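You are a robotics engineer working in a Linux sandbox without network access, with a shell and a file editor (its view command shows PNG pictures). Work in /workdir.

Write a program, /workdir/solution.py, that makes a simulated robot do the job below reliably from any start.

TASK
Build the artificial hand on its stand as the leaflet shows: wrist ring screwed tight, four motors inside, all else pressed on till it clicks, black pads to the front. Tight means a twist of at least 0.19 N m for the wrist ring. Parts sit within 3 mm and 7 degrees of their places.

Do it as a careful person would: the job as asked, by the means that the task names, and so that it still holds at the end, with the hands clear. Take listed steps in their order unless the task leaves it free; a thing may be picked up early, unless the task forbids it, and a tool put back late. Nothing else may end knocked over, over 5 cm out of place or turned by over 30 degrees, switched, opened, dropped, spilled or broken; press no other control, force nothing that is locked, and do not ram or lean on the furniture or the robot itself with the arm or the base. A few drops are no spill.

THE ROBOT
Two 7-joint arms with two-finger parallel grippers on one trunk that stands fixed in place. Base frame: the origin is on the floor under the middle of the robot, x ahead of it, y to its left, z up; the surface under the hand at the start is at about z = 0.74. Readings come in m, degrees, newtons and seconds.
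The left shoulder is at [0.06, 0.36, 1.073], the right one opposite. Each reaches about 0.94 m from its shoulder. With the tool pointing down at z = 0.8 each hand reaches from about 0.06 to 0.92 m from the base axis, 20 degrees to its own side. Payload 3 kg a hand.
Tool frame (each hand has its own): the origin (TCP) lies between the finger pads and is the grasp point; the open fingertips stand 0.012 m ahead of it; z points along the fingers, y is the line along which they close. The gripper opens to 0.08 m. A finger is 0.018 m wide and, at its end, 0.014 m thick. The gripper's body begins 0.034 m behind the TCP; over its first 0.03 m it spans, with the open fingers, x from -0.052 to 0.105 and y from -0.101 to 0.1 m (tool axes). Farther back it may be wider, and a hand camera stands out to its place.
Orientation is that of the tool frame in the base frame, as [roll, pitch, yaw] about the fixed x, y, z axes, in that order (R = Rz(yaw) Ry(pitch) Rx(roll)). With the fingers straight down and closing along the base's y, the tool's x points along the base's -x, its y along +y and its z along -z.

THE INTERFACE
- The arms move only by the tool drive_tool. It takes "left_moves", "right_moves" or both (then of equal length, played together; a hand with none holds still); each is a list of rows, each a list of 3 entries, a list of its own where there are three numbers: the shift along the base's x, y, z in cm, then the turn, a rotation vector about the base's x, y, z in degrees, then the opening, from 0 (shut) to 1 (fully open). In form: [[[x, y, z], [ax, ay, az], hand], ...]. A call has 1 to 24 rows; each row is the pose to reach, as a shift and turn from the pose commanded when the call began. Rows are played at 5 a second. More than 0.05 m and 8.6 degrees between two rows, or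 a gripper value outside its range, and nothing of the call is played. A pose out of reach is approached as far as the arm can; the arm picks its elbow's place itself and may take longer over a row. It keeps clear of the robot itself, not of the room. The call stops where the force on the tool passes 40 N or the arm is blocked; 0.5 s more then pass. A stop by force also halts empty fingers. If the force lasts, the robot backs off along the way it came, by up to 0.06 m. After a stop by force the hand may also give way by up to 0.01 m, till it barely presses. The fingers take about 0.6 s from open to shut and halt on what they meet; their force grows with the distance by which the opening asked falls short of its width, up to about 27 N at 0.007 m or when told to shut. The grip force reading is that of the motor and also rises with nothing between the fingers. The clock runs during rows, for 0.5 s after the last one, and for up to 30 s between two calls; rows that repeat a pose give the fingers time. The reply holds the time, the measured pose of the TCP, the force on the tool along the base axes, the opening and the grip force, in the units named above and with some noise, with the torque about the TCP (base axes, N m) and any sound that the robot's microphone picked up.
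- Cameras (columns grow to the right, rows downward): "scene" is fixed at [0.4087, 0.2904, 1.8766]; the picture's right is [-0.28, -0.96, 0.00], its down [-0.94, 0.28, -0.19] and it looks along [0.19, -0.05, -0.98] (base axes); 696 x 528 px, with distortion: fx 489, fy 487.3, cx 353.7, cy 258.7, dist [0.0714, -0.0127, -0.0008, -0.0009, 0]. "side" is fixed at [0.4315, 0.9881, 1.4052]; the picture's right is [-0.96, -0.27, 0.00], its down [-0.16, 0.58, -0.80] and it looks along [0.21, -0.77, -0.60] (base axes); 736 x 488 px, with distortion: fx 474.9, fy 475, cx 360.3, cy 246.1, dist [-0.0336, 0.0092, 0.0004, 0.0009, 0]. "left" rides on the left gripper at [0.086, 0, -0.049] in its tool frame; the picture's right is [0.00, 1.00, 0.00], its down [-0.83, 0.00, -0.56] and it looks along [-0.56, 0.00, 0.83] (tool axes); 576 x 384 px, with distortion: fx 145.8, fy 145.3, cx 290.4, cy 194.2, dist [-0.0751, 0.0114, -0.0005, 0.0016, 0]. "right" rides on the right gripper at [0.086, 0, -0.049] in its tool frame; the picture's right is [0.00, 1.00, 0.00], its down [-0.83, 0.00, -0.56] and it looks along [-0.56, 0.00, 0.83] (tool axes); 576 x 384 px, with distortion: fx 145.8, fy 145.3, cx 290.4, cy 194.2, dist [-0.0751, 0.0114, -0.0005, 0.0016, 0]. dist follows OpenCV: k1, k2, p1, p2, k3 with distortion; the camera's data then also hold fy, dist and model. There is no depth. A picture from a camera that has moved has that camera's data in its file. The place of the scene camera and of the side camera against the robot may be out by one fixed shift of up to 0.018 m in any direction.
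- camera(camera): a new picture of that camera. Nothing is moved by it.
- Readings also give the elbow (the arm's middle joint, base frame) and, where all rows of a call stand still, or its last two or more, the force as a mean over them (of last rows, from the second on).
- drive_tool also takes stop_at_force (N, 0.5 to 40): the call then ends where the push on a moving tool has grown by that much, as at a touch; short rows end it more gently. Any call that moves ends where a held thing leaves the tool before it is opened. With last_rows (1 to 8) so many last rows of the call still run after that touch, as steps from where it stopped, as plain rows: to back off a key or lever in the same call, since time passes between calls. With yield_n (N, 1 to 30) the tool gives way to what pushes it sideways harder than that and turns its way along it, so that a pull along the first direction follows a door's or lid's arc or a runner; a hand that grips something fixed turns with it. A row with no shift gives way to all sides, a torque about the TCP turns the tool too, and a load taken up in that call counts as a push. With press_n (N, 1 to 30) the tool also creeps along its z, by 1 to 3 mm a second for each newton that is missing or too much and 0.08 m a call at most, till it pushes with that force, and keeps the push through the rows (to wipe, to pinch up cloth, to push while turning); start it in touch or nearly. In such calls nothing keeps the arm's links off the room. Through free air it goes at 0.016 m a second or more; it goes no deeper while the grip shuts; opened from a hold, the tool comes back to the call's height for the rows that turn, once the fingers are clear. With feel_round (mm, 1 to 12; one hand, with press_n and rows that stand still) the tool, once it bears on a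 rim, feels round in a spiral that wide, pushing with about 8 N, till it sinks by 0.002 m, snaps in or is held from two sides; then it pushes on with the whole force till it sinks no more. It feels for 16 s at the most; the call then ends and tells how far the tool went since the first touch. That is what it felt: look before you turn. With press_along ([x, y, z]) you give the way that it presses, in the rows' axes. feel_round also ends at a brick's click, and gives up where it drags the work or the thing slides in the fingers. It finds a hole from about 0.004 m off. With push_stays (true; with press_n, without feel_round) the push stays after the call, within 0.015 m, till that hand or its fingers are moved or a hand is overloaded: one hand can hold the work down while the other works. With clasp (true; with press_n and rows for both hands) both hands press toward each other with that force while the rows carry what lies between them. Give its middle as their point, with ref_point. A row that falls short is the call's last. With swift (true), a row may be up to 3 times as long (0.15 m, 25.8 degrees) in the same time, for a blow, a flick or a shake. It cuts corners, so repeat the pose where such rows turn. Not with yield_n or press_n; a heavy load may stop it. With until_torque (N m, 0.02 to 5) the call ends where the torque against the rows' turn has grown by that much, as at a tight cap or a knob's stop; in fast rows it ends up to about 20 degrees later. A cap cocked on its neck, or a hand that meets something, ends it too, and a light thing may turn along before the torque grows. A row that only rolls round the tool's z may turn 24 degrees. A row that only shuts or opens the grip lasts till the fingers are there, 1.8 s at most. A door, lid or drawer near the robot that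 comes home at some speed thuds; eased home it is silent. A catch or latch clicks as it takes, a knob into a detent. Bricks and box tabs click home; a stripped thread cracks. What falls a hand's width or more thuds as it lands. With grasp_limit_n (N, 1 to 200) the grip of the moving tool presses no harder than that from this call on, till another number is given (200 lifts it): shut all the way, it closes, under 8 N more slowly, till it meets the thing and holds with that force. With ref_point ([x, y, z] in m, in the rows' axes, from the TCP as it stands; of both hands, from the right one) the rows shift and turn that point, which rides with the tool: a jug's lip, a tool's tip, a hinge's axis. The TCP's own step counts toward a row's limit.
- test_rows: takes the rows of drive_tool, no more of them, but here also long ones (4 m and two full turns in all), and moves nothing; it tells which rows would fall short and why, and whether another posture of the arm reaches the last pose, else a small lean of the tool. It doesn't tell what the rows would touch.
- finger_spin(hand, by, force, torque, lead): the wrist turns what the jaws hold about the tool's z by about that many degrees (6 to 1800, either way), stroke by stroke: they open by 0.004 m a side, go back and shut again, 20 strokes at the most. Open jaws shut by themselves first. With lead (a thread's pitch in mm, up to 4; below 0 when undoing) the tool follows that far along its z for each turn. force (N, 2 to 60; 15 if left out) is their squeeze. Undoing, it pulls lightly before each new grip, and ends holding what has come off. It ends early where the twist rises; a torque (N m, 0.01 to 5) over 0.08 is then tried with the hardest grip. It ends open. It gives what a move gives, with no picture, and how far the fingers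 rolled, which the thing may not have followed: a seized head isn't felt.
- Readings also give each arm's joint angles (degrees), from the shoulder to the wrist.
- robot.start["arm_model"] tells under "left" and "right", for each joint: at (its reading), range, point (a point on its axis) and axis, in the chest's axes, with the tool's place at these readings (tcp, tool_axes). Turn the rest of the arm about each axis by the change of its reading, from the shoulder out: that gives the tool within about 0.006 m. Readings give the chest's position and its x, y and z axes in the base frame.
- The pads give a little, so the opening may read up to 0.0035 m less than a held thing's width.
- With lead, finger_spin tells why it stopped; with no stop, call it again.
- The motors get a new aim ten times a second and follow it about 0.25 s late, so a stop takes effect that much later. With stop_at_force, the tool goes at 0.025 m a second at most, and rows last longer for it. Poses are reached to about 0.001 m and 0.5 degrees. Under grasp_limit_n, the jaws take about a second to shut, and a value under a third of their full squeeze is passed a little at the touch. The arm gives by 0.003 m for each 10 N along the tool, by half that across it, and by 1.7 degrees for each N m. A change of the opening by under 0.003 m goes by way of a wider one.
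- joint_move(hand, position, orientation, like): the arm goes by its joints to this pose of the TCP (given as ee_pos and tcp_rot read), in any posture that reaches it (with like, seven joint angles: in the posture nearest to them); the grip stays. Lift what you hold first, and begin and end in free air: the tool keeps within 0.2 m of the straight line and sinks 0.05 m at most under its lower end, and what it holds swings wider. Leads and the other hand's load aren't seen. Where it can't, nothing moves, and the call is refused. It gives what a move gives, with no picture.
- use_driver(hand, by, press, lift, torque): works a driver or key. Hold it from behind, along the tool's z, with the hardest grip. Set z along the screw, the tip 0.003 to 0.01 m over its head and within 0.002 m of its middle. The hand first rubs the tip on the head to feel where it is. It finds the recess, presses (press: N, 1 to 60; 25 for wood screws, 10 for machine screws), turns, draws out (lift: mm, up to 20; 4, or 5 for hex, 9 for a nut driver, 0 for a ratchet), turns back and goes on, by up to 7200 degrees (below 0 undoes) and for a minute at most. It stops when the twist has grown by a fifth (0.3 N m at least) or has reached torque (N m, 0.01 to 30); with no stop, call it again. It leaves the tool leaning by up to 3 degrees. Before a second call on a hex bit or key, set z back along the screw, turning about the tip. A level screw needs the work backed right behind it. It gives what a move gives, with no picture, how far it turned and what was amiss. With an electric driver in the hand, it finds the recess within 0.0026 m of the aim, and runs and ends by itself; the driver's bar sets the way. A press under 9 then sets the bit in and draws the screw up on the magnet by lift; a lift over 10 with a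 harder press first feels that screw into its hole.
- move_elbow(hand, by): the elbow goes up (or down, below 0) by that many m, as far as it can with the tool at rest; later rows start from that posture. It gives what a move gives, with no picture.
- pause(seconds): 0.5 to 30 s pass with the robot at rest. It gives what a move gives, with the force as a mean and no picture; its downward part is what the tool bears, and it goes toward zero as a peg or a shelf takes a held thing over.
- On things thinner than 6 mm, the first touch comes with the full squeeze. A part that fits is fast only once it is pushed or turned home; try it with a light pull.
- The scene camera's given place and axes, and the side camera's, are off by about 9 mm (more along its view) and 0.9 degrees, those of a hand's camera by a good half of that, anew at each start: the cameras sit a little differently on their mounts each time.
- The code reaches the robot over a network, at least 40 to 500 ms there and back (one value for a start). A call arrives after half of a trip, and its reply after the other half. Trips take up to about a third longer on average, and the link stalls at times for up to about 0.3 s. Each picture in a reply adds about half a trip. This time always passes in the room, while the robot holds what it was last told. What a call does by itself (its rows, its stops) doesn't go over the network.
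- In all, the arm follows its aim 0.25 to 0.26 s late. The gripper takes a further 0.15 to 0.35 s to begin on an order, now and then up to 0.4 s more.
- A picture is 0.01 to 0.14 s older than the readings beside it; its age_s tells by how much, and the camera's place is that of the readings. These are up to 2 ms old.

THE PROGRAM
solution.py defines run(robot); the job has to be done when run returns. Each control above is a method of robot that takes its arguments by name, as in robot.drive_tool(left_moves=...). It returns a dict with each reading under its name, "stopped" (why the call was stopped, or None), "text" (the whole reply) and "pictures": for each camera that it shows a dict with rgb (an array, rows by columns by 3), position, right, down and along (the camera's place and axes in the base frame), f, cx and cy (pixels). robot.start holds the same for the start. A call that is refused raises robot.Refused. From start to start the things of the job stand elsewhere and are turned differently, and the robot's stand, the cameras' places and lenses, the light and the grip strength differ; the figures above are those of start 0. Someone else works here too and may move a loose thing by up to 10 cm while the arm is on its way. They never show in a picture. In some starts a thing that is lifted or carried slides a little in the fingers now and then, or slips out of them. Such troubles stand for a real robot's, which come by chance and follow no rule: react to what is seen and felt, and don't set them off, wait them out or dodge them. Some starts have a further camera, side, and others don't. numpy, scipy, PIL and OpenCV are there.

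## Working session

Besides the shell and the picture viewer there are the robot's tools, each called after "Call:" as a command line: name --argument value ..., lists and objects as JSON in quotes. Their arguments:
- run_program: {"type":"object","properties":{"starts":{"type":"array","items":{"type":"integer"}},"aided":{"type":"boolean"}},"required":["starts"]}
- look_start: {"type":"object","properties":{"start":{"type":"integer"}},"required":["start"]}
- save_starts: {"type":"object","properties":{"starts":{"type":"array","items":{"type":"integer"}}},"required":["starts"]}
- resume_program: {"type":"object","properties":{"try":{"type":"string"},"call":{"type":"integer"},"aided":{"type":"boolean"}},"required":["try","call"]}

Start 0 reads:
time: 0.0
left_ee_pos: [0.4684, 0.2371, 1.055]
left_tcp_rot: [180.0, 0.0, -180.0]
left_ft_force: [0.1, 0.5, -0.5]
left_torque: [-0.02, -0.02, -0.02]
left_width: 0.08
left_gripper_force: 0.1
left_joint angles: [7.8, -20.1, 8.6, 142.3, 3.5, 57.7, 14.0]
left_elbow: [0.0257, 0.3531, 1.3973]
right_ee_pos: [0.5478, -0.2232, 1.0436]
right_tcp_rot: [-180.0, 0.0, 180.0]
right_ft_force: [0.0, -0.4, 0.0]
right_torque: [-0.01, -0.01, 0.01]
right_width: 0.0801
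right_gripper_force: 0.1
right_joint angles: [10.3, -5.3, 5.3, 129.0, 0.6, 56.3, 15.2]
right_elbow: [0.1125, -0.3425, 1.3973]
chest position: [0.0, 0.0001, 1.0731]
chest axes: [[1.0, 0.0, 0.0], [0.0, 1.0, 0.0], [0.0, 0.0, 1.0]]
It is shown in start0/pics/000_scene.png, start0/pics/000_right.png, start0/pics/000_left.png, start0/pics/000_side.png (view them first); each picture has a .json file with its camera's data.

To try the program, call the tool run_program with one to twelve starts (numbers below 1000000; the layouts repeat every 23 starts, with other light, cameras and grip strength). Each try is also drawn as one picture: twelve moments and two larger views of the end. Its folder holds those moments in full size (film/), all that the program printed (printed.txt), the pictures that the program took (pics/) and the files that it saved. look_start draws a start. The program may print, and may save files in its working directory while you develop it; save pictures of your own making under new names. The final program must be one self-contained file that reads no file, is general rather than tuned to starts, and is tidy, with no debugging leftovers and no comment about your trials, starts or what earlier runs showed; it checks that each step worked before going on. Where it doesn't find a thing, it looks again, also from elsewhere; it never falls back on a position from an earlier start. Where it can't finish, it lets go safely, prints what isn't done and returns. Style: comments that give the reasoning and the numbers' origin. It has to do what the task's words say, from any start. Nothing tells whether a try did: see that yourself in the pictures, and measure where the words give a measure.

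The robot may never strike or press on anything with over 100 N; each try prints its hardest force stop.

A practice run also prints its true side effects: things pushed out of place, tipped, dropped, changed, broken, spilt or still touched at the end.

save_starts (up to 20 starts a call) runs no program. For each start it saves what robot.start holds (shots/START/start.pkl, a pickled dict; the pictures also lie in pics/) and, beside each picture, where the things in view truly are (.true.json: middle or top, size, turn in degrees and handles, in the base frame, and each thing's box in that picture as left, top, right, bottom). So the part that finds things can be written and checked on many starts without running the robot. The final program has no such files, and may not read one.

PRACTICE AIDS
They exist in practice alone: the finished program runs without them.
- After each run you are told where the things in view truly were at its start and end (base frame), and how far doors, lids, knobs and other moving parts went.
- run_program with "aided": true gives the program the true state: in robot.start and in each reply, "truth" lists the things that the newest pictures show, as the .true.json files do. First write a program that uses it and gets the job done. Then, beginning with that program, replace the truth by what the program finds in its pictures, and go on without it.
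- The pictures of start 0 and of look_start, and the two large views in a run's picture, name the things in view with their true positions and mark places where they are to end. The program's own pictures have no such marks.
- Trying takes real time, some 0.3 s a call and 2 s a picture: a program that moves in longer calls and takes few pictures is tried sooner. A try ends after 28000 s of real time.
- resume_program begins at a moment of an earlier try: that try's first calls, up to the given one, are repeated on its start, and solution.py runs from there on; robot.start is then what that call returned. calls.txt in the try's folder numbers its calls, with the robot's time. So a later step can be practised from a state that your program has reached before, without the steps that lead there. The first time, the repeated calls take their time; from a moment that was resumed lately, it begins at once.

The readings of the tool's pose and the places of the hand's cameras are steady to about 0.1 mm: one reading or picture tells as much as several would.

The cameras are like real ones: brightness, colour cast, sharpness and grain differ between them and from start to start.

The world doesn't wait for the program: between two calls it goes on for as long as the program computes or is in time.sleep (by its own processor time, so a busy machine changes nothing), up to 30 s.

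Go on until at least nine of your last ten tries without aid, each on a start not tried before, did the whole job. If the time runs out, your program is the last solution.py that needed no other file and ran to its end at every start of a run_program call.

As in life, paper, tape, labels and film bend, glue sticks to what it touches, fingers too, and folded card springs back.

```bash
cd /workdir; ls -laR . | head -60; nproc; free -g; python3 -c "import cv2, scipy, numpy; print(cv2.__version__, scipy.__version__, numpy.__version__)"; for f in start0/pics/*.json; do echo $f; cat $f; echo; done
```

```text
.:
total 16
drwxr-xr-x  4 agent agent 4096 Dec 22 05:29 .
drwxr-xr-x 22 root  root  4096 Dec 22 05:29 ..
drwxr-xr-x  2 agent agent 4096 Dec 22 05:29 pics
drwxr-xr-x  3 agent agent 4096 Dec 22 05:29 start0

./pics:
total 8
drwxr-xr-x 2 agent agent 4096 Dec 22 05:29 .
drwxr-xr-x 4 agent agent 4096 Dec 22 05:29 ..

./start0:
total 12
drwxr-xr-x 3 agent agent 4096 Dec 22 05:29 .
drwxr-xr-x 4 agent agent 4096 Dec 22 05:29 ..
drwxr-xr-x 2 agent agent 4096 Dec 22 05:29 pics

./start0/pics:
total 1464
drwxr-xr-x 2 agent agent   4096 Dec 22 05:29 .
drwxr-xr-x 3 agent agent   4096 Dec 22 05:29 ..
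-rw-r--r-- 1 agent agent    271 Jan  1  1970 000_left.json
-rw-r--r-- 1 agent agent 268524 Jan  1  1970 000_left.png
-rw-r--r-- 1 agent agent    275 Jan  1  1970 000_right.json
-rw-r--r-- 1 agent agent 268985 Jan  1  1970 000_right.png
-rw-r--r-- 1 agent agent    278 Jan  1  1970 000_scene.json
-rw-r--r-- 1 agent agent 466933 Jan  1  1970 000_scene.png
-rw-r--r-- 1 agent agent    277 Jan  1  1970 000_side.json
-rw-r--r-- 1 agent agent 466062 Jan  1  1970 000_side.png
2
               total        used        free      shared  buff/cache   available
Mem:               3           0           3           0           0           3
Swap:              0           0           0
4.12.0 1.16.1 2.3.5
start0/pics/000_left.json
{"position": [0.3826, 0.237, 1.1033], "right": [-0.0006, 1.0, 0.0006], "down": [0.827, 0.0001, 0.5623], "along": [0.5623, 0.0008, -0.827], "f": 145.8, "cx": 290.4, "cy": 194.2, "fy": 145.3, "dist": [-0.0751, 0.0114, -0.0005, 0.0016, 0], "model": "radial", "age_s": 0.027}
start0/pics/000_right.json
{"position": [0.4614, -0.2228, 1.0922], "right": [-0.0008, 1.0, 0.0002], "down": [0.8272, 0.0006, 0.5619], "along": [0.5619, 0.0006, -0.8272], "f": 145.8, "cx": 290.4, "cy": 194.2, "fy": 145.3, "dist": [-0.0751, 0.0114, -0.0005, 0.0016, 0], "model": "radial", "age_s": 0.041}
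start0/pics/000_scene.json
{"position": [0.4087, 0.2904, 1.8766], "right": [-0.2818, -0.9595, 0.0], "down": [-0.9411, 0.2764, -0.1949], "along": [0.187, -0.0549, -0.9808], "f": 489.0, "cx": 353.7, "cy": 258.7, "fy": 487.3, "dist": [0.0714, -0.0127, -0.0008, -0.0009, 0], "model": "radial", "age_s": 0.078}
start0/pics/000_side.json
{"position": [0.4315, 0.9881, 1.4052], "right": [-0.9642, -0.2651, 0.0], "down": [-0.1586, 0.5768, -0.8013], "along": [0.2124, -0.7726, -0.5982], "f": 474.9, "cx": 360.3, "cy": 246.1, "fy": 475.0, "dist": [-0.0336, 0.0092, 0.0004, 0.0009, 0], "model": "radial", "age_s": 0.046}
```

View /workdir/start0/pics/000_scene.png

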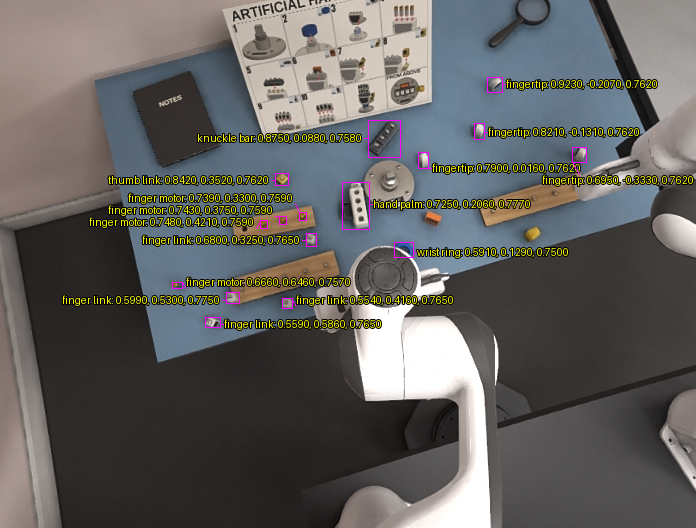

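View /workdir/start0/pics/000_side.png

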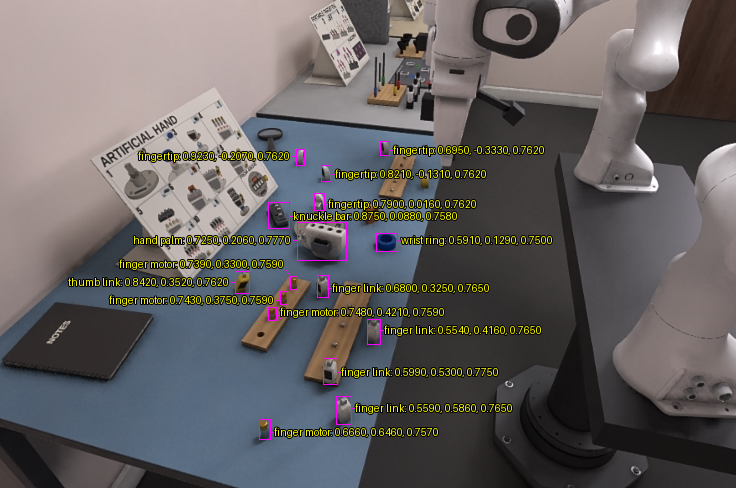

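View /workdir/start0/pics/000_left.png

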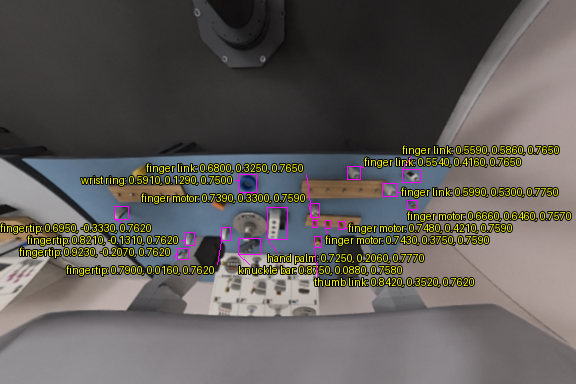

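View /workdir/start0/pics/000_right.png

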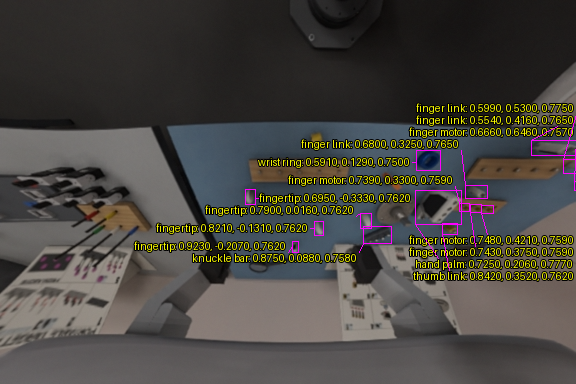

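Call:
save_starts --starts '[0,1,2,3,4,5,6,7,8,9,10,11,12,13,14,15,16,17,18,19]'

```text
shots/0: start.pkl, pics/000_scene.true.json, pics/000_right.true.json, pics/000_left.true.json, pics/000_side.true.json
shots/1: start.pkl, pics/000_scene.true.json, pics/000_right.true.json, pics/000_left.true.json, pics/000_side.true.json
shots/2: start.pkl, pics/000_scene.true.json, pics/000_right.true.json, pics/000_left.true.json, pics/000_side.true.json
shots/3: start.pkl, pics/000_scene.true.json, pics/000_right.true.json, pics/000_left.true.json, pics/000_side.true.json
shots/4: start.pkl, pics/000_scene.true.json, pics/000_right.true.json, pics/000_left.true.json, pics/000_side.true.json
shots/5: start.pkl, pics/000_scene.true.json, pics/000_right.true.json, pics/000_left.true.json, pics/000_side.true.json
shots/6: start.pkl, pics/000_scene.true.json, pics/000_right.true.json, pics/000_left.true.json, pics/000_side.true.json
shots/7: start.pkl, pics/000_scene.true.json, pics/000_right.true.json, pics/000_left.true.json, pics/000_side.true.json
shots/8: start.pkl, pics/000_scene.true.json, pics/000_right.true.json, pics/000_left.true.json, pics/000_side.true.json
shots/9: start.pkl, pics/000_scene.true.json, pics/000_right.true.json, pics/000_left.true.json, pics/000_side.true.json
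shots/10: start.pkl, pics/000_scene.true.json, pics/000_right.true.json, pics/000_left.true.json, pics/000_side.true.json
shots/11: start.pkl, pics/000_scene.true.json, pics/000_right.true.json, pics/000_left.true.json, pics/000_side.true.json
shots/12: start.pkl, pics/000_scene.true.json, pics/000_right.true.json, pics/000_left.true.json, pics/000_side.true.json
shots/13: start.pkl, pics/000_scene.true.json, pics/000_right.true.json, pics/000_left.true.json, pics/000_side.true.json
shots/14: start.pkl, pics/000_scene.true.json, pics/000_right.true.json, pics/000_left.true.json, pics/000_side.true.json
shots/15: start.pkl, pics/000_scene.true.json, pics/000_right.true.json, pics/000_left.true.json, pics/000_side.true.json
shots/16: start.pkl, pics/000_scene.true.json, pics/000_right.true.json, pics/000_left.true.json, pics/000_side.true.json
shots/17: start.pkl, pics/000_scene.true.json, pics/000_right.true.json, pics/000_left.true.json, pics/000_side.true.json
shots/18: start.pkl, pics/000_scene.true.json, pics/000_right.true.json, pics/000_left.true.json, pics/000_side.true.json
shots/19: start.pkl, pics/000_scene.true.json, pics/000_right.true.json, pics/000_left.true.json, pics/000_side.true.json
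```

Call:
save_starts --starts '[20,21,22]'

```text
shots/20: start.pkl, pics/000_scene.true.json, pics/000_right.true.json, pics/000_left.true.json, pics/000_side.true.json
shots/21: start.pkl, pics/000_scene.true.json, pics/000_right.true.json, pics/000_left.true.json, pics/000_side.true.json
shots/22: start.pkl, pics/000_scene.true.json, pics/000_right.true.json, pics/000_left.true.json, pics/000_side.true.json
```

```bash
cd /workdir; ls shots/0 shots/0/pics; cat shots/0/pics/000_scene.true.json; echo; python3 -c "
import pickle
d=pickle.load(open('shots/0/start.pkl','rb'))
for k,v in d.items():
    if k=='pictures':
        for c,p in v.items(): print(c,{a:(b if a!='rgb' else b.shape) for a,b in p.items()})
    else: print(k,repr(v))
"
```

```text
shots/0:
pics
start.pkl

shots/0/pics:
000_left.json
000_left.png
000_left.true.json
000_right.json
000_right.png
000_right.true.json
000_scene.json
000_scene.png
000_scene.true.json
000_side.json
000_side.png
000_side.true.json
{"time_s": 0.0, "things": [{"name": "finger motor", "centre": [0.666, 0.646, 0.757], "size": [0.012, 0.012, 0.034], "yaw": 47.0, "tilt": 0, "foot_top_z": [0.74, 0.774], "box": [172, 282, 182, 288]}, {"name": "finger motor", "centre": [0.748, 0.421, 0.759], "size": [0.012, 0.012, 0.034], "yaw": -95.0, "tilt": 0, "foot_top_z": [0.742, 0.776], "box": [260, 220, 267, 228]}, {"name": "finger motor", "centre": [0.743, 0.375, 0.759], "size": [0.012, 0.012, 0.034], "yaw": -95.0, "tilt": 0, "foot_top_z": [0.742, 0.776], "box": [279, 216, 286, 224]}, {"name": "finger motor", "centre": [0.739, 0.33, 0.759], "size": [0.012, 0.012, 0.034], "yaw": -95.0, "tilt": 0, "foot_top_z": [0.742, 0.776], "box": [299, 212, 306, 220]}, {"name": "wrist ring", "centre": [0.591, 0.129, 0.75], "size": [0.044, 0.044, 0.02],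 "yaw": 103.0, "tilt": 0, "foot_top_z": [0.74, 0.76], "box": [394, 242, 413, 257]}, {"name": "hand palm", "centre": [0.725, 0.206, 0.777], "size": [0.113, 0.054, 0.075], "yaw": -7.0, "tilt": 0, "foot_top_z": [0.74, 0.815], "box": [342, 182, 369, 229]}, {"name": "knuckle bar", "centre": [0.875, 0.088, 0.758], "size": [0.088, 0.033, 0.037], "yaw": 126.0, "tilt": 0, "foot_top_z": [0.74, 0.777], "box": [368, 120, 400, 157]}, {"name": "finger link", "centre": [0.68, 0.325, 0.765], "size": [0.018, 0.02, 0.05], "yaw": 144.0, "tilt": 0, "foot_top_z": [0.74, 0.79], "box": [306, 233, 316, 246]}, {"name": "fingertip", "centre": [0.79, 0.016, 0.762], "size": [0.018, 0.024, 0.044], "yaw": 99.0, "tilt": 0, "foot_top_z": [0.74, 0.784], "box": [418, 152, 428, 168]}, {"name": "finger link", "centre": [0.554, 0.416, 0.765], "size": [0.018, 0.02, 0.05], "yaw": 73.0, "tilt": 0, "foot_top_z": [0.74, 0.79], "box": [282, 298, 292, 308]}, {"name": "fingertip", "centre": [0.821, -0.131, 0.762], "size": [0.018, 0.024, 0.044], "yaw": 142.0, "tilt": 0, "foot_top_z": [0.74, 0.784], "box": [474, 123, 484, 139]}, {"name": "finger link", "centre": [0.599, 0.53, 0.775], "size": [0.018, 0.02, 0.05], "yaw": 177.0, "tilt": 0, "foot_top_z": [0.75, 0.8], "box": [226, 292, 239, 303]}, {"name": "fingertip", "centre": [0.695, -0.333, 0.762], "size": [0.018, 0.024, 0.044], "yaw": 138.0, "tilt": 0, "foot_top_z": [0.74, 0.784], "box": [572, 147, 586, 162]}, {"name": "finger link", "centre": [0.559, 0.586, 0.765], "size": [0.018, 0.02, 0.05], "yaw": -44.0, "tilt": 0, "foot_top_z": [0.74, 0.79], "box": [205, 317, 220, 327]}, {"name": "fingertip", "centre": [0.923, -0.207, 0.762], "size": [0.018, 0.024, 0.044], "yaw": -72.0, "tilt": 0, "foot_top_z": [0.74, 0.784], "box": [487, 77, 502, 92]}, {"name": "thumb link", "centre":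 [0.842, 0.352, 0.762], "size": [0.033, 0.023, 0.044], "yaw": -148.0, "tilt": 0, "foot_top_z": [0.74, 0.784], "box": [275, 173, 288, 185]}]}
stopped None
text 'time: 0.0\nleft_ee_pos: [0.4684, 0.2371, 1.055]\nleft_tcp_rot: [180.0, 0.0, -180.0]\nleft_ft_force: [0.1, 0.5, -0.5]\nleft_torque: [-0.02, -0.02, -0.02]\nleft_width: 0.08\nleft_gripper_force: 0.1\nleft_joint angles: [7.8, -20.1, 8.6, 142.3, 3.5, 57.7, 14.0]\nleft_elbow: [0.0257, 0.3531, 1.3973]\nright_ee_pos: [0.5478, -0.2232, 1.0436]\nright_tcp_rot: [-180.0, 0.0, 180.0]\nright_ft_force: [0.0, -0.4, 0.0]\nright_torque: [-0.01, -0.01, 0.01]\nright_width: 0.0801\nright_gripper_force: 0.1\nright_joint angles: [10.3, -5.3, 5.3, 129.0, 0.6, 56.3, 15.2]\nright_elbow: [0.1125, -0.3425, 1.3973]\nchest position: [0.0, 0.0001, 1.0731]\nchest axes: [[1.0, 0.0, 0.0], [0.0, 1.0, 0.0], [0.0, 0.0, 1.0]]'
time 0.0
left_ee_pos [0.4684, 0.2371, 1.055]
left_tcp_rot [180.0, 0.0, -180.0]
left_ft_force [0.1, 0.5, -0.5]
left_torque [-0.02, -0.02, -0.02]
left_width 0.08
left_gripper_force 0.1
left_joint angles [7.8, -20.1, 8.6, 142.3, 3.5, 57.7, 14.0]
left_elbow [0.0257, 0.3531, 1.3973]
right_ee_pos [0.5478, -0.2232, 1.0436]
right_tcp_rot [-180.0, 0.0, 180.0]
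right_ft_force [0.0, -0.4, 0.0]
right_torque [-0.01, -0.01, 0.01]
right_width 0.0801
right_gripper_force 0.1
right_joint angles [10.3, -5.3, 5.3, 129.0, 0.6, 56.3, 15.2]
right_elbow [0.1125, -0.3425, 1.3973]
chest position [0.0, 0.0001, 1.0731]
chest axes [[1.0, 0.0, 0.0], [0.0, 1.0, 0.0], [0.0, 0.0, 1.0]]
scene {'position': array([0.4087, 0.2904, 1.8766]), 'right': array([-0.2818, -0.9595,  0.    ]), 'down': array([-0.9411,  0.2764, -0.1949]), 'along': array([ 0.187 , -0.0549, -0.9808]), 'f': 489.0, 'cx': 353.7, 'cy': 258.7, 'fy': 487.3, 'dist': array([ 0.0714, -0.0127, -0.0008, -0.0009,  0.    ]), 'model': 'radial', 'age_s': 0.078, 'rgb': (528, 696, 3)}
right {'position': array([ 0.4614, -0.2228,  1.0922]), 'right': array([-8.e-04,  1.e+00,  2.e-04]), 'down': array([8.272e-01, 6.000e-04, 5.619e-01]), 'along': array([ 5.619e-01,  6.000e-04, -8.272e-01]), 'f': 145.8, 'cx': 290.4, 'cy': 194.2, 'fy': 145.3, 'dist': array([-0.0751,  0.0114, -0.0005,  0.0016,  0.    ]), 'model': 'radial', 'age_s': 0.041, 'rgb': (384, 576, 3)}
left {'position': array([0.3826, 0.237 , 1.1033]), 'right': array([-6.e-04,  1.e+00,  6.e-04]), 'down': array([8.270e-01, 1.000e-04, 5.623e-01]), 'along': array([ 5.623e-01,  8.000e-04, -8.270e-01]), 'f': 145.8, 'cx': 290.4, 'cy': 194.2, 'fy': 145.3, 'dist': array([-0.0751,  0.0114, -0.0005,  0.0016,  0.    ]), 'model': 'radial', 'age_s': 0.027, 'rgb': (384, 576, 3)}
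side {'position': array([0.4315, 0.9881, 1.4052]), 'right': array([-0.9642, -0.2651,  0.    ]), 'down': array([-0.1586,  0.5768, -0.8013]), 'along': array([ 0.2124, -0.7726, -0.5982]), 'f': 474.9, 'cx': 360.3, 'cy': 246.1, 'fy': 475.0, 'dist': array([-0.0336,  0.0092,  0.0004,  0.0009,  0.    ]), 'model': 'radial', 'age_s': 0.046, 'rgb': (488, 736, 3)}
arm_model {'left': {'at': [7.78, -20.15, 8.56, 142.28, 3.48, 57.71, 13.96], 'range': [[-164.0, 164.0], [-99.0, 99.0], [-164.0, 164.0], [6.0, 174.0], [-164.0, 164.0], [-33.0, 179.0], [-209.0, 119.0]], 'point': [[0.06, 0.36, 0.0], [0.06, 0.36, 0.0], [-0.0479, 0.3747, 0.2967], [0.0264, 0.3522, 0.3248], [0.3829, 0.2584, 0.1892], [0.3829, 0.2584, 0.1892], [0.4683, 0.2371, 0.0822]], 'axis': [[0.0, 0.0, -1.0], [0.1354, 0.9908, 0.0], [0.3413, -0.0467, -0.9388], [0.2724, 0.9608, 0.0513], [-0.8204, 0.2041, 0.5342], [0.2414, 0.9704, 0.0], [-0.0001, 0.0, 1.0]], 'slides': [False, False, False, False, False, False, False], 'tcp': [0.4683, 0.2371, -0.0178], 'tool_axes': [[-1.0, 0.0001, 0.0], [0.0001, 1.0, 0.0], [0.0001, 0.0, -1.0]]}, 'right': {'at': [10.28, -5.26, 5.3, 128.97, 0.58, 56.28, 15.23], 'range': [[-164.0, 164.0], [-99.0, 99.0], [-164.0, 164.0], [6.0, 174.0], [-164.0, 164.0], [-33.0, 179.0], [-209.0, 119.0]], 'point': [[0.06, -0.36, 0.0], [0.06, -0.36, 0.0], [0.0315, -0.3652, 0.3147], [0.1106, -0.3431, 0.3222], [0.4628, -0.2464, 0.1776], [0.4628, -0.2464, 0.1776], [0.5476, -0.2232, 0.0706]], 'axis': [[0.0, 0.0, 1.0], [-0.1784, 0.984, 0.0], [-0.0902, -0.0164, 0.9958], [-0.2681, 0.9634, -0.0085], [0.8025, 0.2184, -0.5553], [-0.2626, 0.9649, 0.0], [-0.0001, 0.0, -1.0]], 'slides': [False, False, False, False, False, False, False], 'tcp': [0.5476, -0.2232, -0.0294], 'tool_axes': [[-1.0, 0.0, 0.0001], [0.0, 1.0, 0.0], [-0.0001, 0.0,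 -1.0]]}}
```

```bash
cd /workdir; mkdir -p v; python3 -c "
import cv2
im=cv2.imread('shots/0/pics/000_scene.png')
cv2.imwrite('v/a.png',cv2.resize(im[0:150,210:450],None,fx=5,fy=5,interpolation=cv2.INTER_CUBIC))
cv2.imwrite('v/b.png',cv2.resize(im[60:350,150:620],None,fx=3,fy=3,interpolation=cv2.INTER_CUBIC))
"
```

```text
(no output)
```

View /workdir/v/a.png

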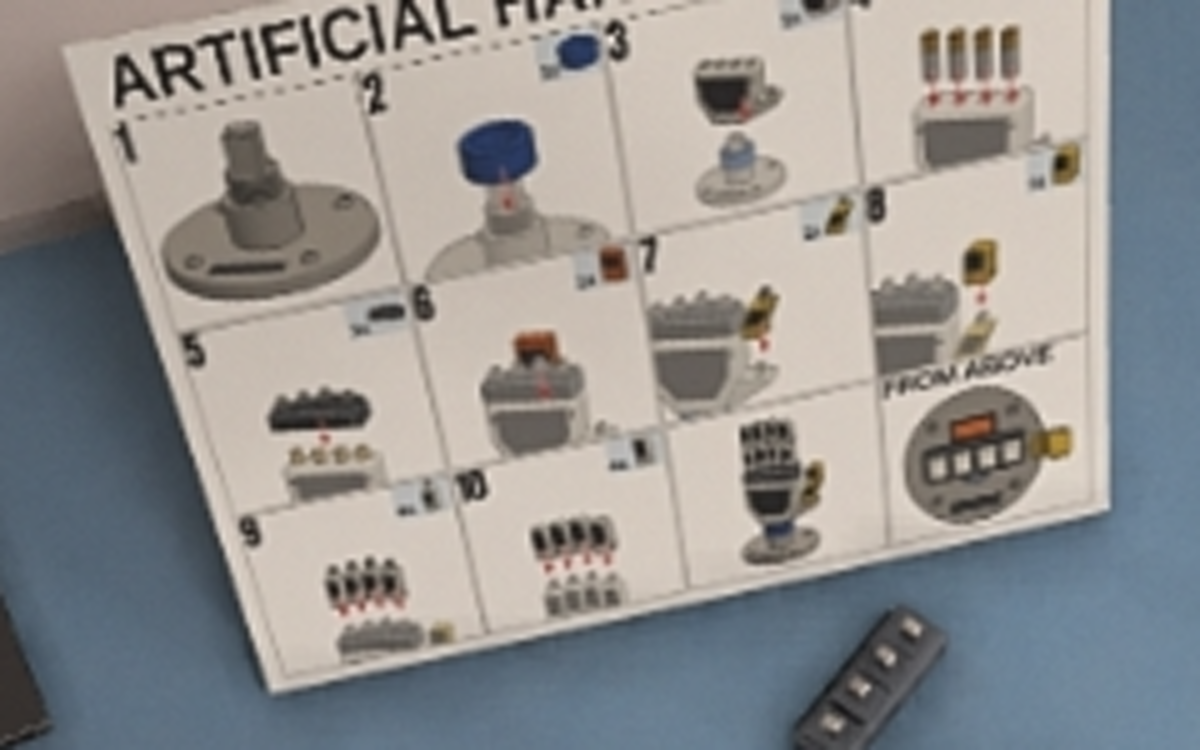

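View /workdir/v/b.png

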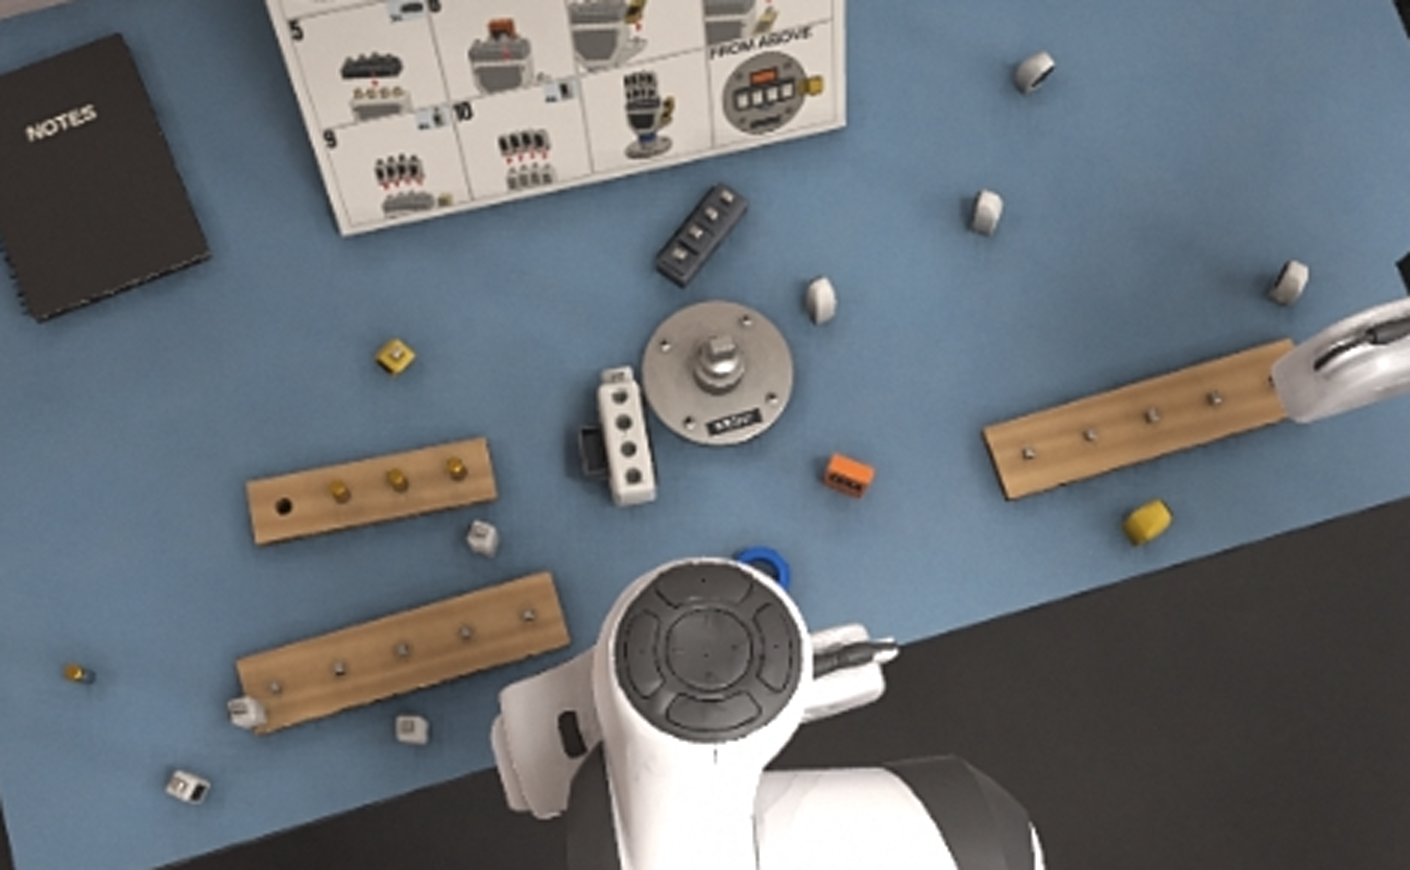

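```bash
cd /workdir; python3 -c "
import cv2, numpy as np
for k in range(4):
    ims=[]
    for s in range(k*6,min(23,k*6+6)):
        im=cv2.imread(f'shots/{s}/pics/000_scene.png')
        print(s,im.shape)
        im=cv2.resize(im,(696,528))
        cv2.putText(im,str(s),(10,500),0,1,(0,255,255),2)
        ims.append(im)
    while len(ims)<6: ims.append(np.zeros_like(ims[0]))
    cv2.imwrite(f'v/m{k}.png',np.vstack([np.hstack(ims[:3]),np.hstack(ims[3:])]))
"
python3 - <<'E'
import json,glob,collections
for s in range(23):
    T={}
    for f in glob.glob(f'/workdir/shots/{s}/pics/*.true.json'):
        for t in json.load(open(f))['things']:
            T[(t['name'],tuple(t['centre']))]=t
    print('---',s)
    for k in sorted(T): 
        t=T[k]; print('  ',t['name'],t['centre'],t['size'],t['yaw'],t['tilt'],t['foot_top_z'], {a:b for a,b in t.items() if a not in('name','centre','size','yaw','tilt','foot_top_z','box')} or '')
    if s>3: break
E
```

```text
0 (528, 696, 3)
1 (528, 696, 3)
2 (528, 696, 3)
3 (528, 696, 3)
4 (528, 696, 3)
5 (528, 696, 3)
6 (528, 696, 3)
7 (528, 696, 3)
8 (528, 696, 3)
9 (528, 696, 3)
10 (528, 696, 3)
11 (528, 696, 3)
12 (528, 696, 3)
13 (528, 696, 3)
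14 (528, 696, 3)
15 (528, 696, 3)
16 (528, 696, 3)
17 (528, 696, 3)
18 (528, 696, 3)
19 (528, 696, 3)
20 (528, 696, 3)
21 (528, 696, 3)
22 (528, 696, 3)
--- 0
   finger link [0.554, 0.416, 0.765] [0.018, 0.02, 0.05] 73.0 0 [0.74, 0.79] 
   finger link [0.559, 0.586, 0.765] [0.018, 0.02, 0.05] -44.0 0 [0.74, 0.79] 
   finger link [0.599, 0.53, 0.775] [0.018, 0.02, 0.05] 177.0 0 [0.75, 0.8] 
   finger link [0.68, 0.325, 0.765] [0.018, 0.02, 0.05] 144.0 0 [0.74, 0.79] 
   finger motor [0.666, 0.646, 0.757] [0.012, 0.012, 0.034] 47.0 0 [0.74, 0.774] 
   finger motor [0.739, 0.33, 0.759] [0.012, 0.012, 0.034] -95.0 0 [0.742, 0.776] 
   finger motor [0.743, 0.375, 0.759] [0.012, 0.012, 0.034] -95.0 0 [0.742, 0.776] 
   finger motor [0.748, 0.421, 0.759] [0.012, 0.012, 0.034] -95.0 0 [0.742, 0.776] 
   fingertip [0.695, -0.333, 0.762] [0.018, 0.024, 0.044] 138.0 0 [0.74, 0.784] 
   fingertip [0.79, 0.016, 0.762] [0.018, 0.024, 0.044] 99.0 0 [0.74, 0.784] 
   fingertip [0.821, -0.131, 0.762] [0.018, 0.024, 0.044] 142.0 0 [0.74, 0.784] 
   fingertip [0.923, -0.207, 0.762] [0.018, 0.024, 0.044] -72.0 0 [0.74, 0.784] 
   hand palm [0.725, 0.206, 0.777] [0.113, 0.054, 0.075] -7.0 0 [0.74, 0.815] 
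   knuckle bar [0.875, 0.088, 0.758] [0.088, 0.033, 0.037] 126.0 0 [0.74, 0.777] 
   thumb link [0.842, 0.352, 0.762] [0.033, 0.023, 0.044] -148.0 0 [0.74, 0.784] 
   wrist ring [0.591, 0.129, 0.75] [0.044, 0.044, 0.02] 103.0 0 [0.74, 0.76] 
--- 1
   finger link [0.599, 0.119, 0.765] [0.018, 0.02, 0.05] 11.0 0 [0.74, 0.79] 
   finger link [0.639, 0.315, 0.765] [0.018, 0.02, 0.05] 50.0 0 [0.74, 0.79] 
   finger link [0.663, 0.333, 0.75] [0.018, 0.02, 0.05] -86.0 90 [0.74, 0.76] 
   finger link [0.809, 0.088, 0.777] [0.018, 0.02, 0.05] -176.0 0 [0.752, 0.802] 
   finger motor [0.825, 0.333, 0.759] [0.012, 0.012, 0.034] -96.0 0 [0.742, 0.776] 
   finger motor [0.831, 0.379, 0.759] [0.012, 0.012, 0.034] -96.0 0 [0.742, 0.776] 
   finger motor [0.836, 0.425, 0.759] [0.012, 0.012, 0.034] -96.0 0 [0.742, 0.776] 
   finger motor [0.875, 0.624, 0.757] [0.012, 0.012, 0.034] -79.0 0 [0.74, 0.774] 
   fingertip [0.596, -0.029, 0.762] [0.018, 0.024, 0.044] 70.0 0 [0.74, 0.784] 
   fingertip [0.644, 0.12, 0.762] [0.018, 0.024, 0.044] 4.0 0 [0.74, 0.784] 
   fingertip [0.787, -0.186, 0.762] [0.018, 0.024, 0.044] -155.0 0 [0.74, 0.784] 
   fingertip [0.854, -0.085, 0.762] [0.018, 0.024, 0.044] 42.0 0 [0.74, 0.784] 
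   hand palm [0.831, 0.206, 0.777] [0.113, 0.054, 0.075] -99.0 0 [0.74, 0.815] 
   knuckle bar [0.757, -0.033, 0.758] [0.088, 0.033, 0.037] -150.0 0 [0.74, 0.777] 
   thumb link [0.65, 0.007, 0.762] [0.033, 0.023, 0.044] 167.0 0 [0.74, 0.784] 
   wrist ring [0.642, 0.203, 0.75] [0.044, 0.044, 0.02] -66.0 0 [0.74, 0.76] 
--- 2
   finger link [0.56, 0.394, 0.765] [0.018, 0.02, 0.05] -106.0 0 [0.74, 0.79] 
   finger link [0.572, 0.435, 0.765] [0.018, 0.02, 0.05] -125.0 0 [0.74, 0.79] 
   finger link [0.582, 0.293, 0.765] [0.018, 0.02, 0.05] 121.0 0 [0.74, 0.79] 
   finger link [0.641, 0.373, 0.775] [0.018, 0.02, 0.05] -37.0 0 [0.75, 0.8] 
   finger motor [0.713, 0.642, 0.757] [0.012, 0.012, 0.034] 21.0 0 [0.74, 0.774] 
   finger motor [0.733, 0.36, 0.759] [0.012, 0.012, 0.034] -94.0 0 [0.742, 0.776] 
   finger motor [0.736, 0.406, 0.759] [0.012, 0.012, 0.034] -94.0 0 [0.742, 0.776] 
   finger motor [0.739, 0.452, 0.759] [0.012, 0.012, 0.034] -94.0 0 [0.742, 0.776] 
   fingertip [0.545, -0.222, 0.762] [0.018, 0.024, 0.044] -7.0 0 [0.74, 0.784] 
   fingertip [0.59, 0.192, 0.762] [0.018, 0.024, 0.044] 145.0 0 [0.74, 0.784] 
   fingertip [0.708, -0.186, 0.762] [0.018, 0.024, 0.044] 137.0 0 [0.74, 0.784] 
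   fingertip [0.745, -0.118, 0.762] [0.018, 0.024, 0.044] -45.0 0 [0.74, 0.784] 
   hand palm [0.855, 0.29, 0.777] [0.113, 0.054, 0.075] 74.0 0 [0.74, 0.815] 
   knuckle bar [0.791, 0.023, 0.758] [0.088, 0.033, 0.037] -116.0 0 [0.74, 0.777] 
   thumb link [0.616, 0.62, 0.762] [0.033, 0.023, 0.044] 157.0 0 [0.74, 0.784] 
   wrist ring [0.644, 0.26, 0.75] [0.044, 0.044, 0.02] 116.0 0 [0.74, 0.76] 
--- 3
   finger link [0.631, 0.318, 0.765] [0.018, 0.02, 0.05] -101.0 0 [0.74, 0.79] 
   finger link [0.703, 0.528, 0.765] [0.018, 0.02, 0.05] -122.0 0 [0.74, 0.79] 
   finger link [0.77, 0.646, 0.75] [0.018, 0.02, 0.05] -1.0 90 [0.74, 0.76] 
   finger link [0.927, 0.318, 0.765] [0.018, 0.02, 0.05] -105.0 0 [0.74, 0.79] 
   finger motor [0.714, 0.386, 0.757] [0.012, 0.012, 0.034] 126.0 0 [0.74, 0.774] 
   finger motor [0.765, 0.482, 0.759] [0.012, 0.012, 0.034] -90.0 0 [0.742, 0.776] 
   finger motor [0.766, 0.528, 0.759] [0.012, 0.012, 0.034] -90.0 0 [0.742, 0.776] 
   finger motor [0.766, 0.574, 0.759] [0.012, 0.012, 0.034] -90.0 0 [0.742, 0.776] 
   fingertip [0.634, 0.025, 0.762] [0.018, 0.024, 0.044] -132.0 0 [0.74, 0.784] 
   fingertip [0.703, -0.299, 0.762] [0.018, 0.024, 0.044] -142.0 0 [0.74, 0.784] 
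   fingertip [0.757, -0.184, 0.762] [0.018, 0.024, 0.044] -67.0 0 [0.74, 0.784] 
   fingertip [0.846, -0.113, 0.762] [0.018, 0.024, 0.044] -39.0 0 [0.74, 0.784] 
   hand palm [0.816, 0.223, 0.777] [0.113, 0.054, 0.075] 152.0 0 [0.74, 0.815] 
   knuckle bar [0.643, 0.134, 0.758] [0.088, 0.033, 0.037] 51.0 0 [0.74, 0.777] 
   thumb link [0.698, 0.653, 0.762] [0.033, 0.023, 0.044] -124.0 0 [0.74, 0.784] 
   wrist ring [0.706, 0.317, 0.75] [0.044, 0.044, 0.02] 99.0 0 [0.74, 0.76] 
--- 4
   finger link [0.544, 0.582, 0.765] [0.018, 0.02, 0.05] 99.0 0 [0.74, 0.79] 
   finger link [0.623, 0.616, 0.765] [0.018, 0.02, 0.05] 136.0 0 [0.74, 0.79] 
   finger link [0.775, 0.477, 0.749] [0.018, 0.02, 0.05] 33.0 90 [0.74, 0.758] 
   finger link [0.848, 0.426, 0.765] [0.018, 0.02, 0.05] 61.0 0 [0.74, 0.79] 
   finger motor [0.757, 0.27, 0.759] [0.012, 0.012, 0.034] -93.0 0 [0.742, 0.776] 
   finger motor [0.759, 0.316, 0.759] [0.012, 0.012, 0.034] -93.0 0 [0.742, 0.776] 
   finger motor [0.762, 0.362, 0.759] [0.012, 0.012, 0.034] -93.0 0 [0.742, 0.776] 
   finger motor [0.764, 0.408, 0.759] [0.012, 0.012, 0.034] -93.0 0 [0.742, 0.776] 
   fingertip [0.657, 0.065, 0.762] [0.018, 0.024, 0.044] -99.0 0 [0.74, 0.784] 
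   fingertip [0.659, 0.254, 0.762] [0.018, 0.024, 0.044] -167.0 0 [0.74, 0.784] 
   fingertip [0.726, -0.13, 0.762] [0.018, 0.024, 0.044] -162.0 0 [0.74, 0.784] 
   fingertip [0.795, -0.062, 0.762] [0.018, 0.024, 0.044] 163.0 0 [0.74, 0.784] 
   hand palm [0.812, 0.157, 0.777] [0.113, 0.054, 0.075] 147.0 0 [0.74, 0.815] 
   knuckle bar [0.787, -0.297, 0.758] [0.088, 0.033, 0.037] 173.0 0 [0.74, 0.777] 
   thumb link [0.74, 0.004, 0.762] [0.033, 0.023, 0.044] -106.0 0 [0.74, 0.784] 
   wrist ring [0.574, 0.211, 0.75] [0.044, 0.044, 0.02] -76.0 0 [0.74, 0.76] 
```

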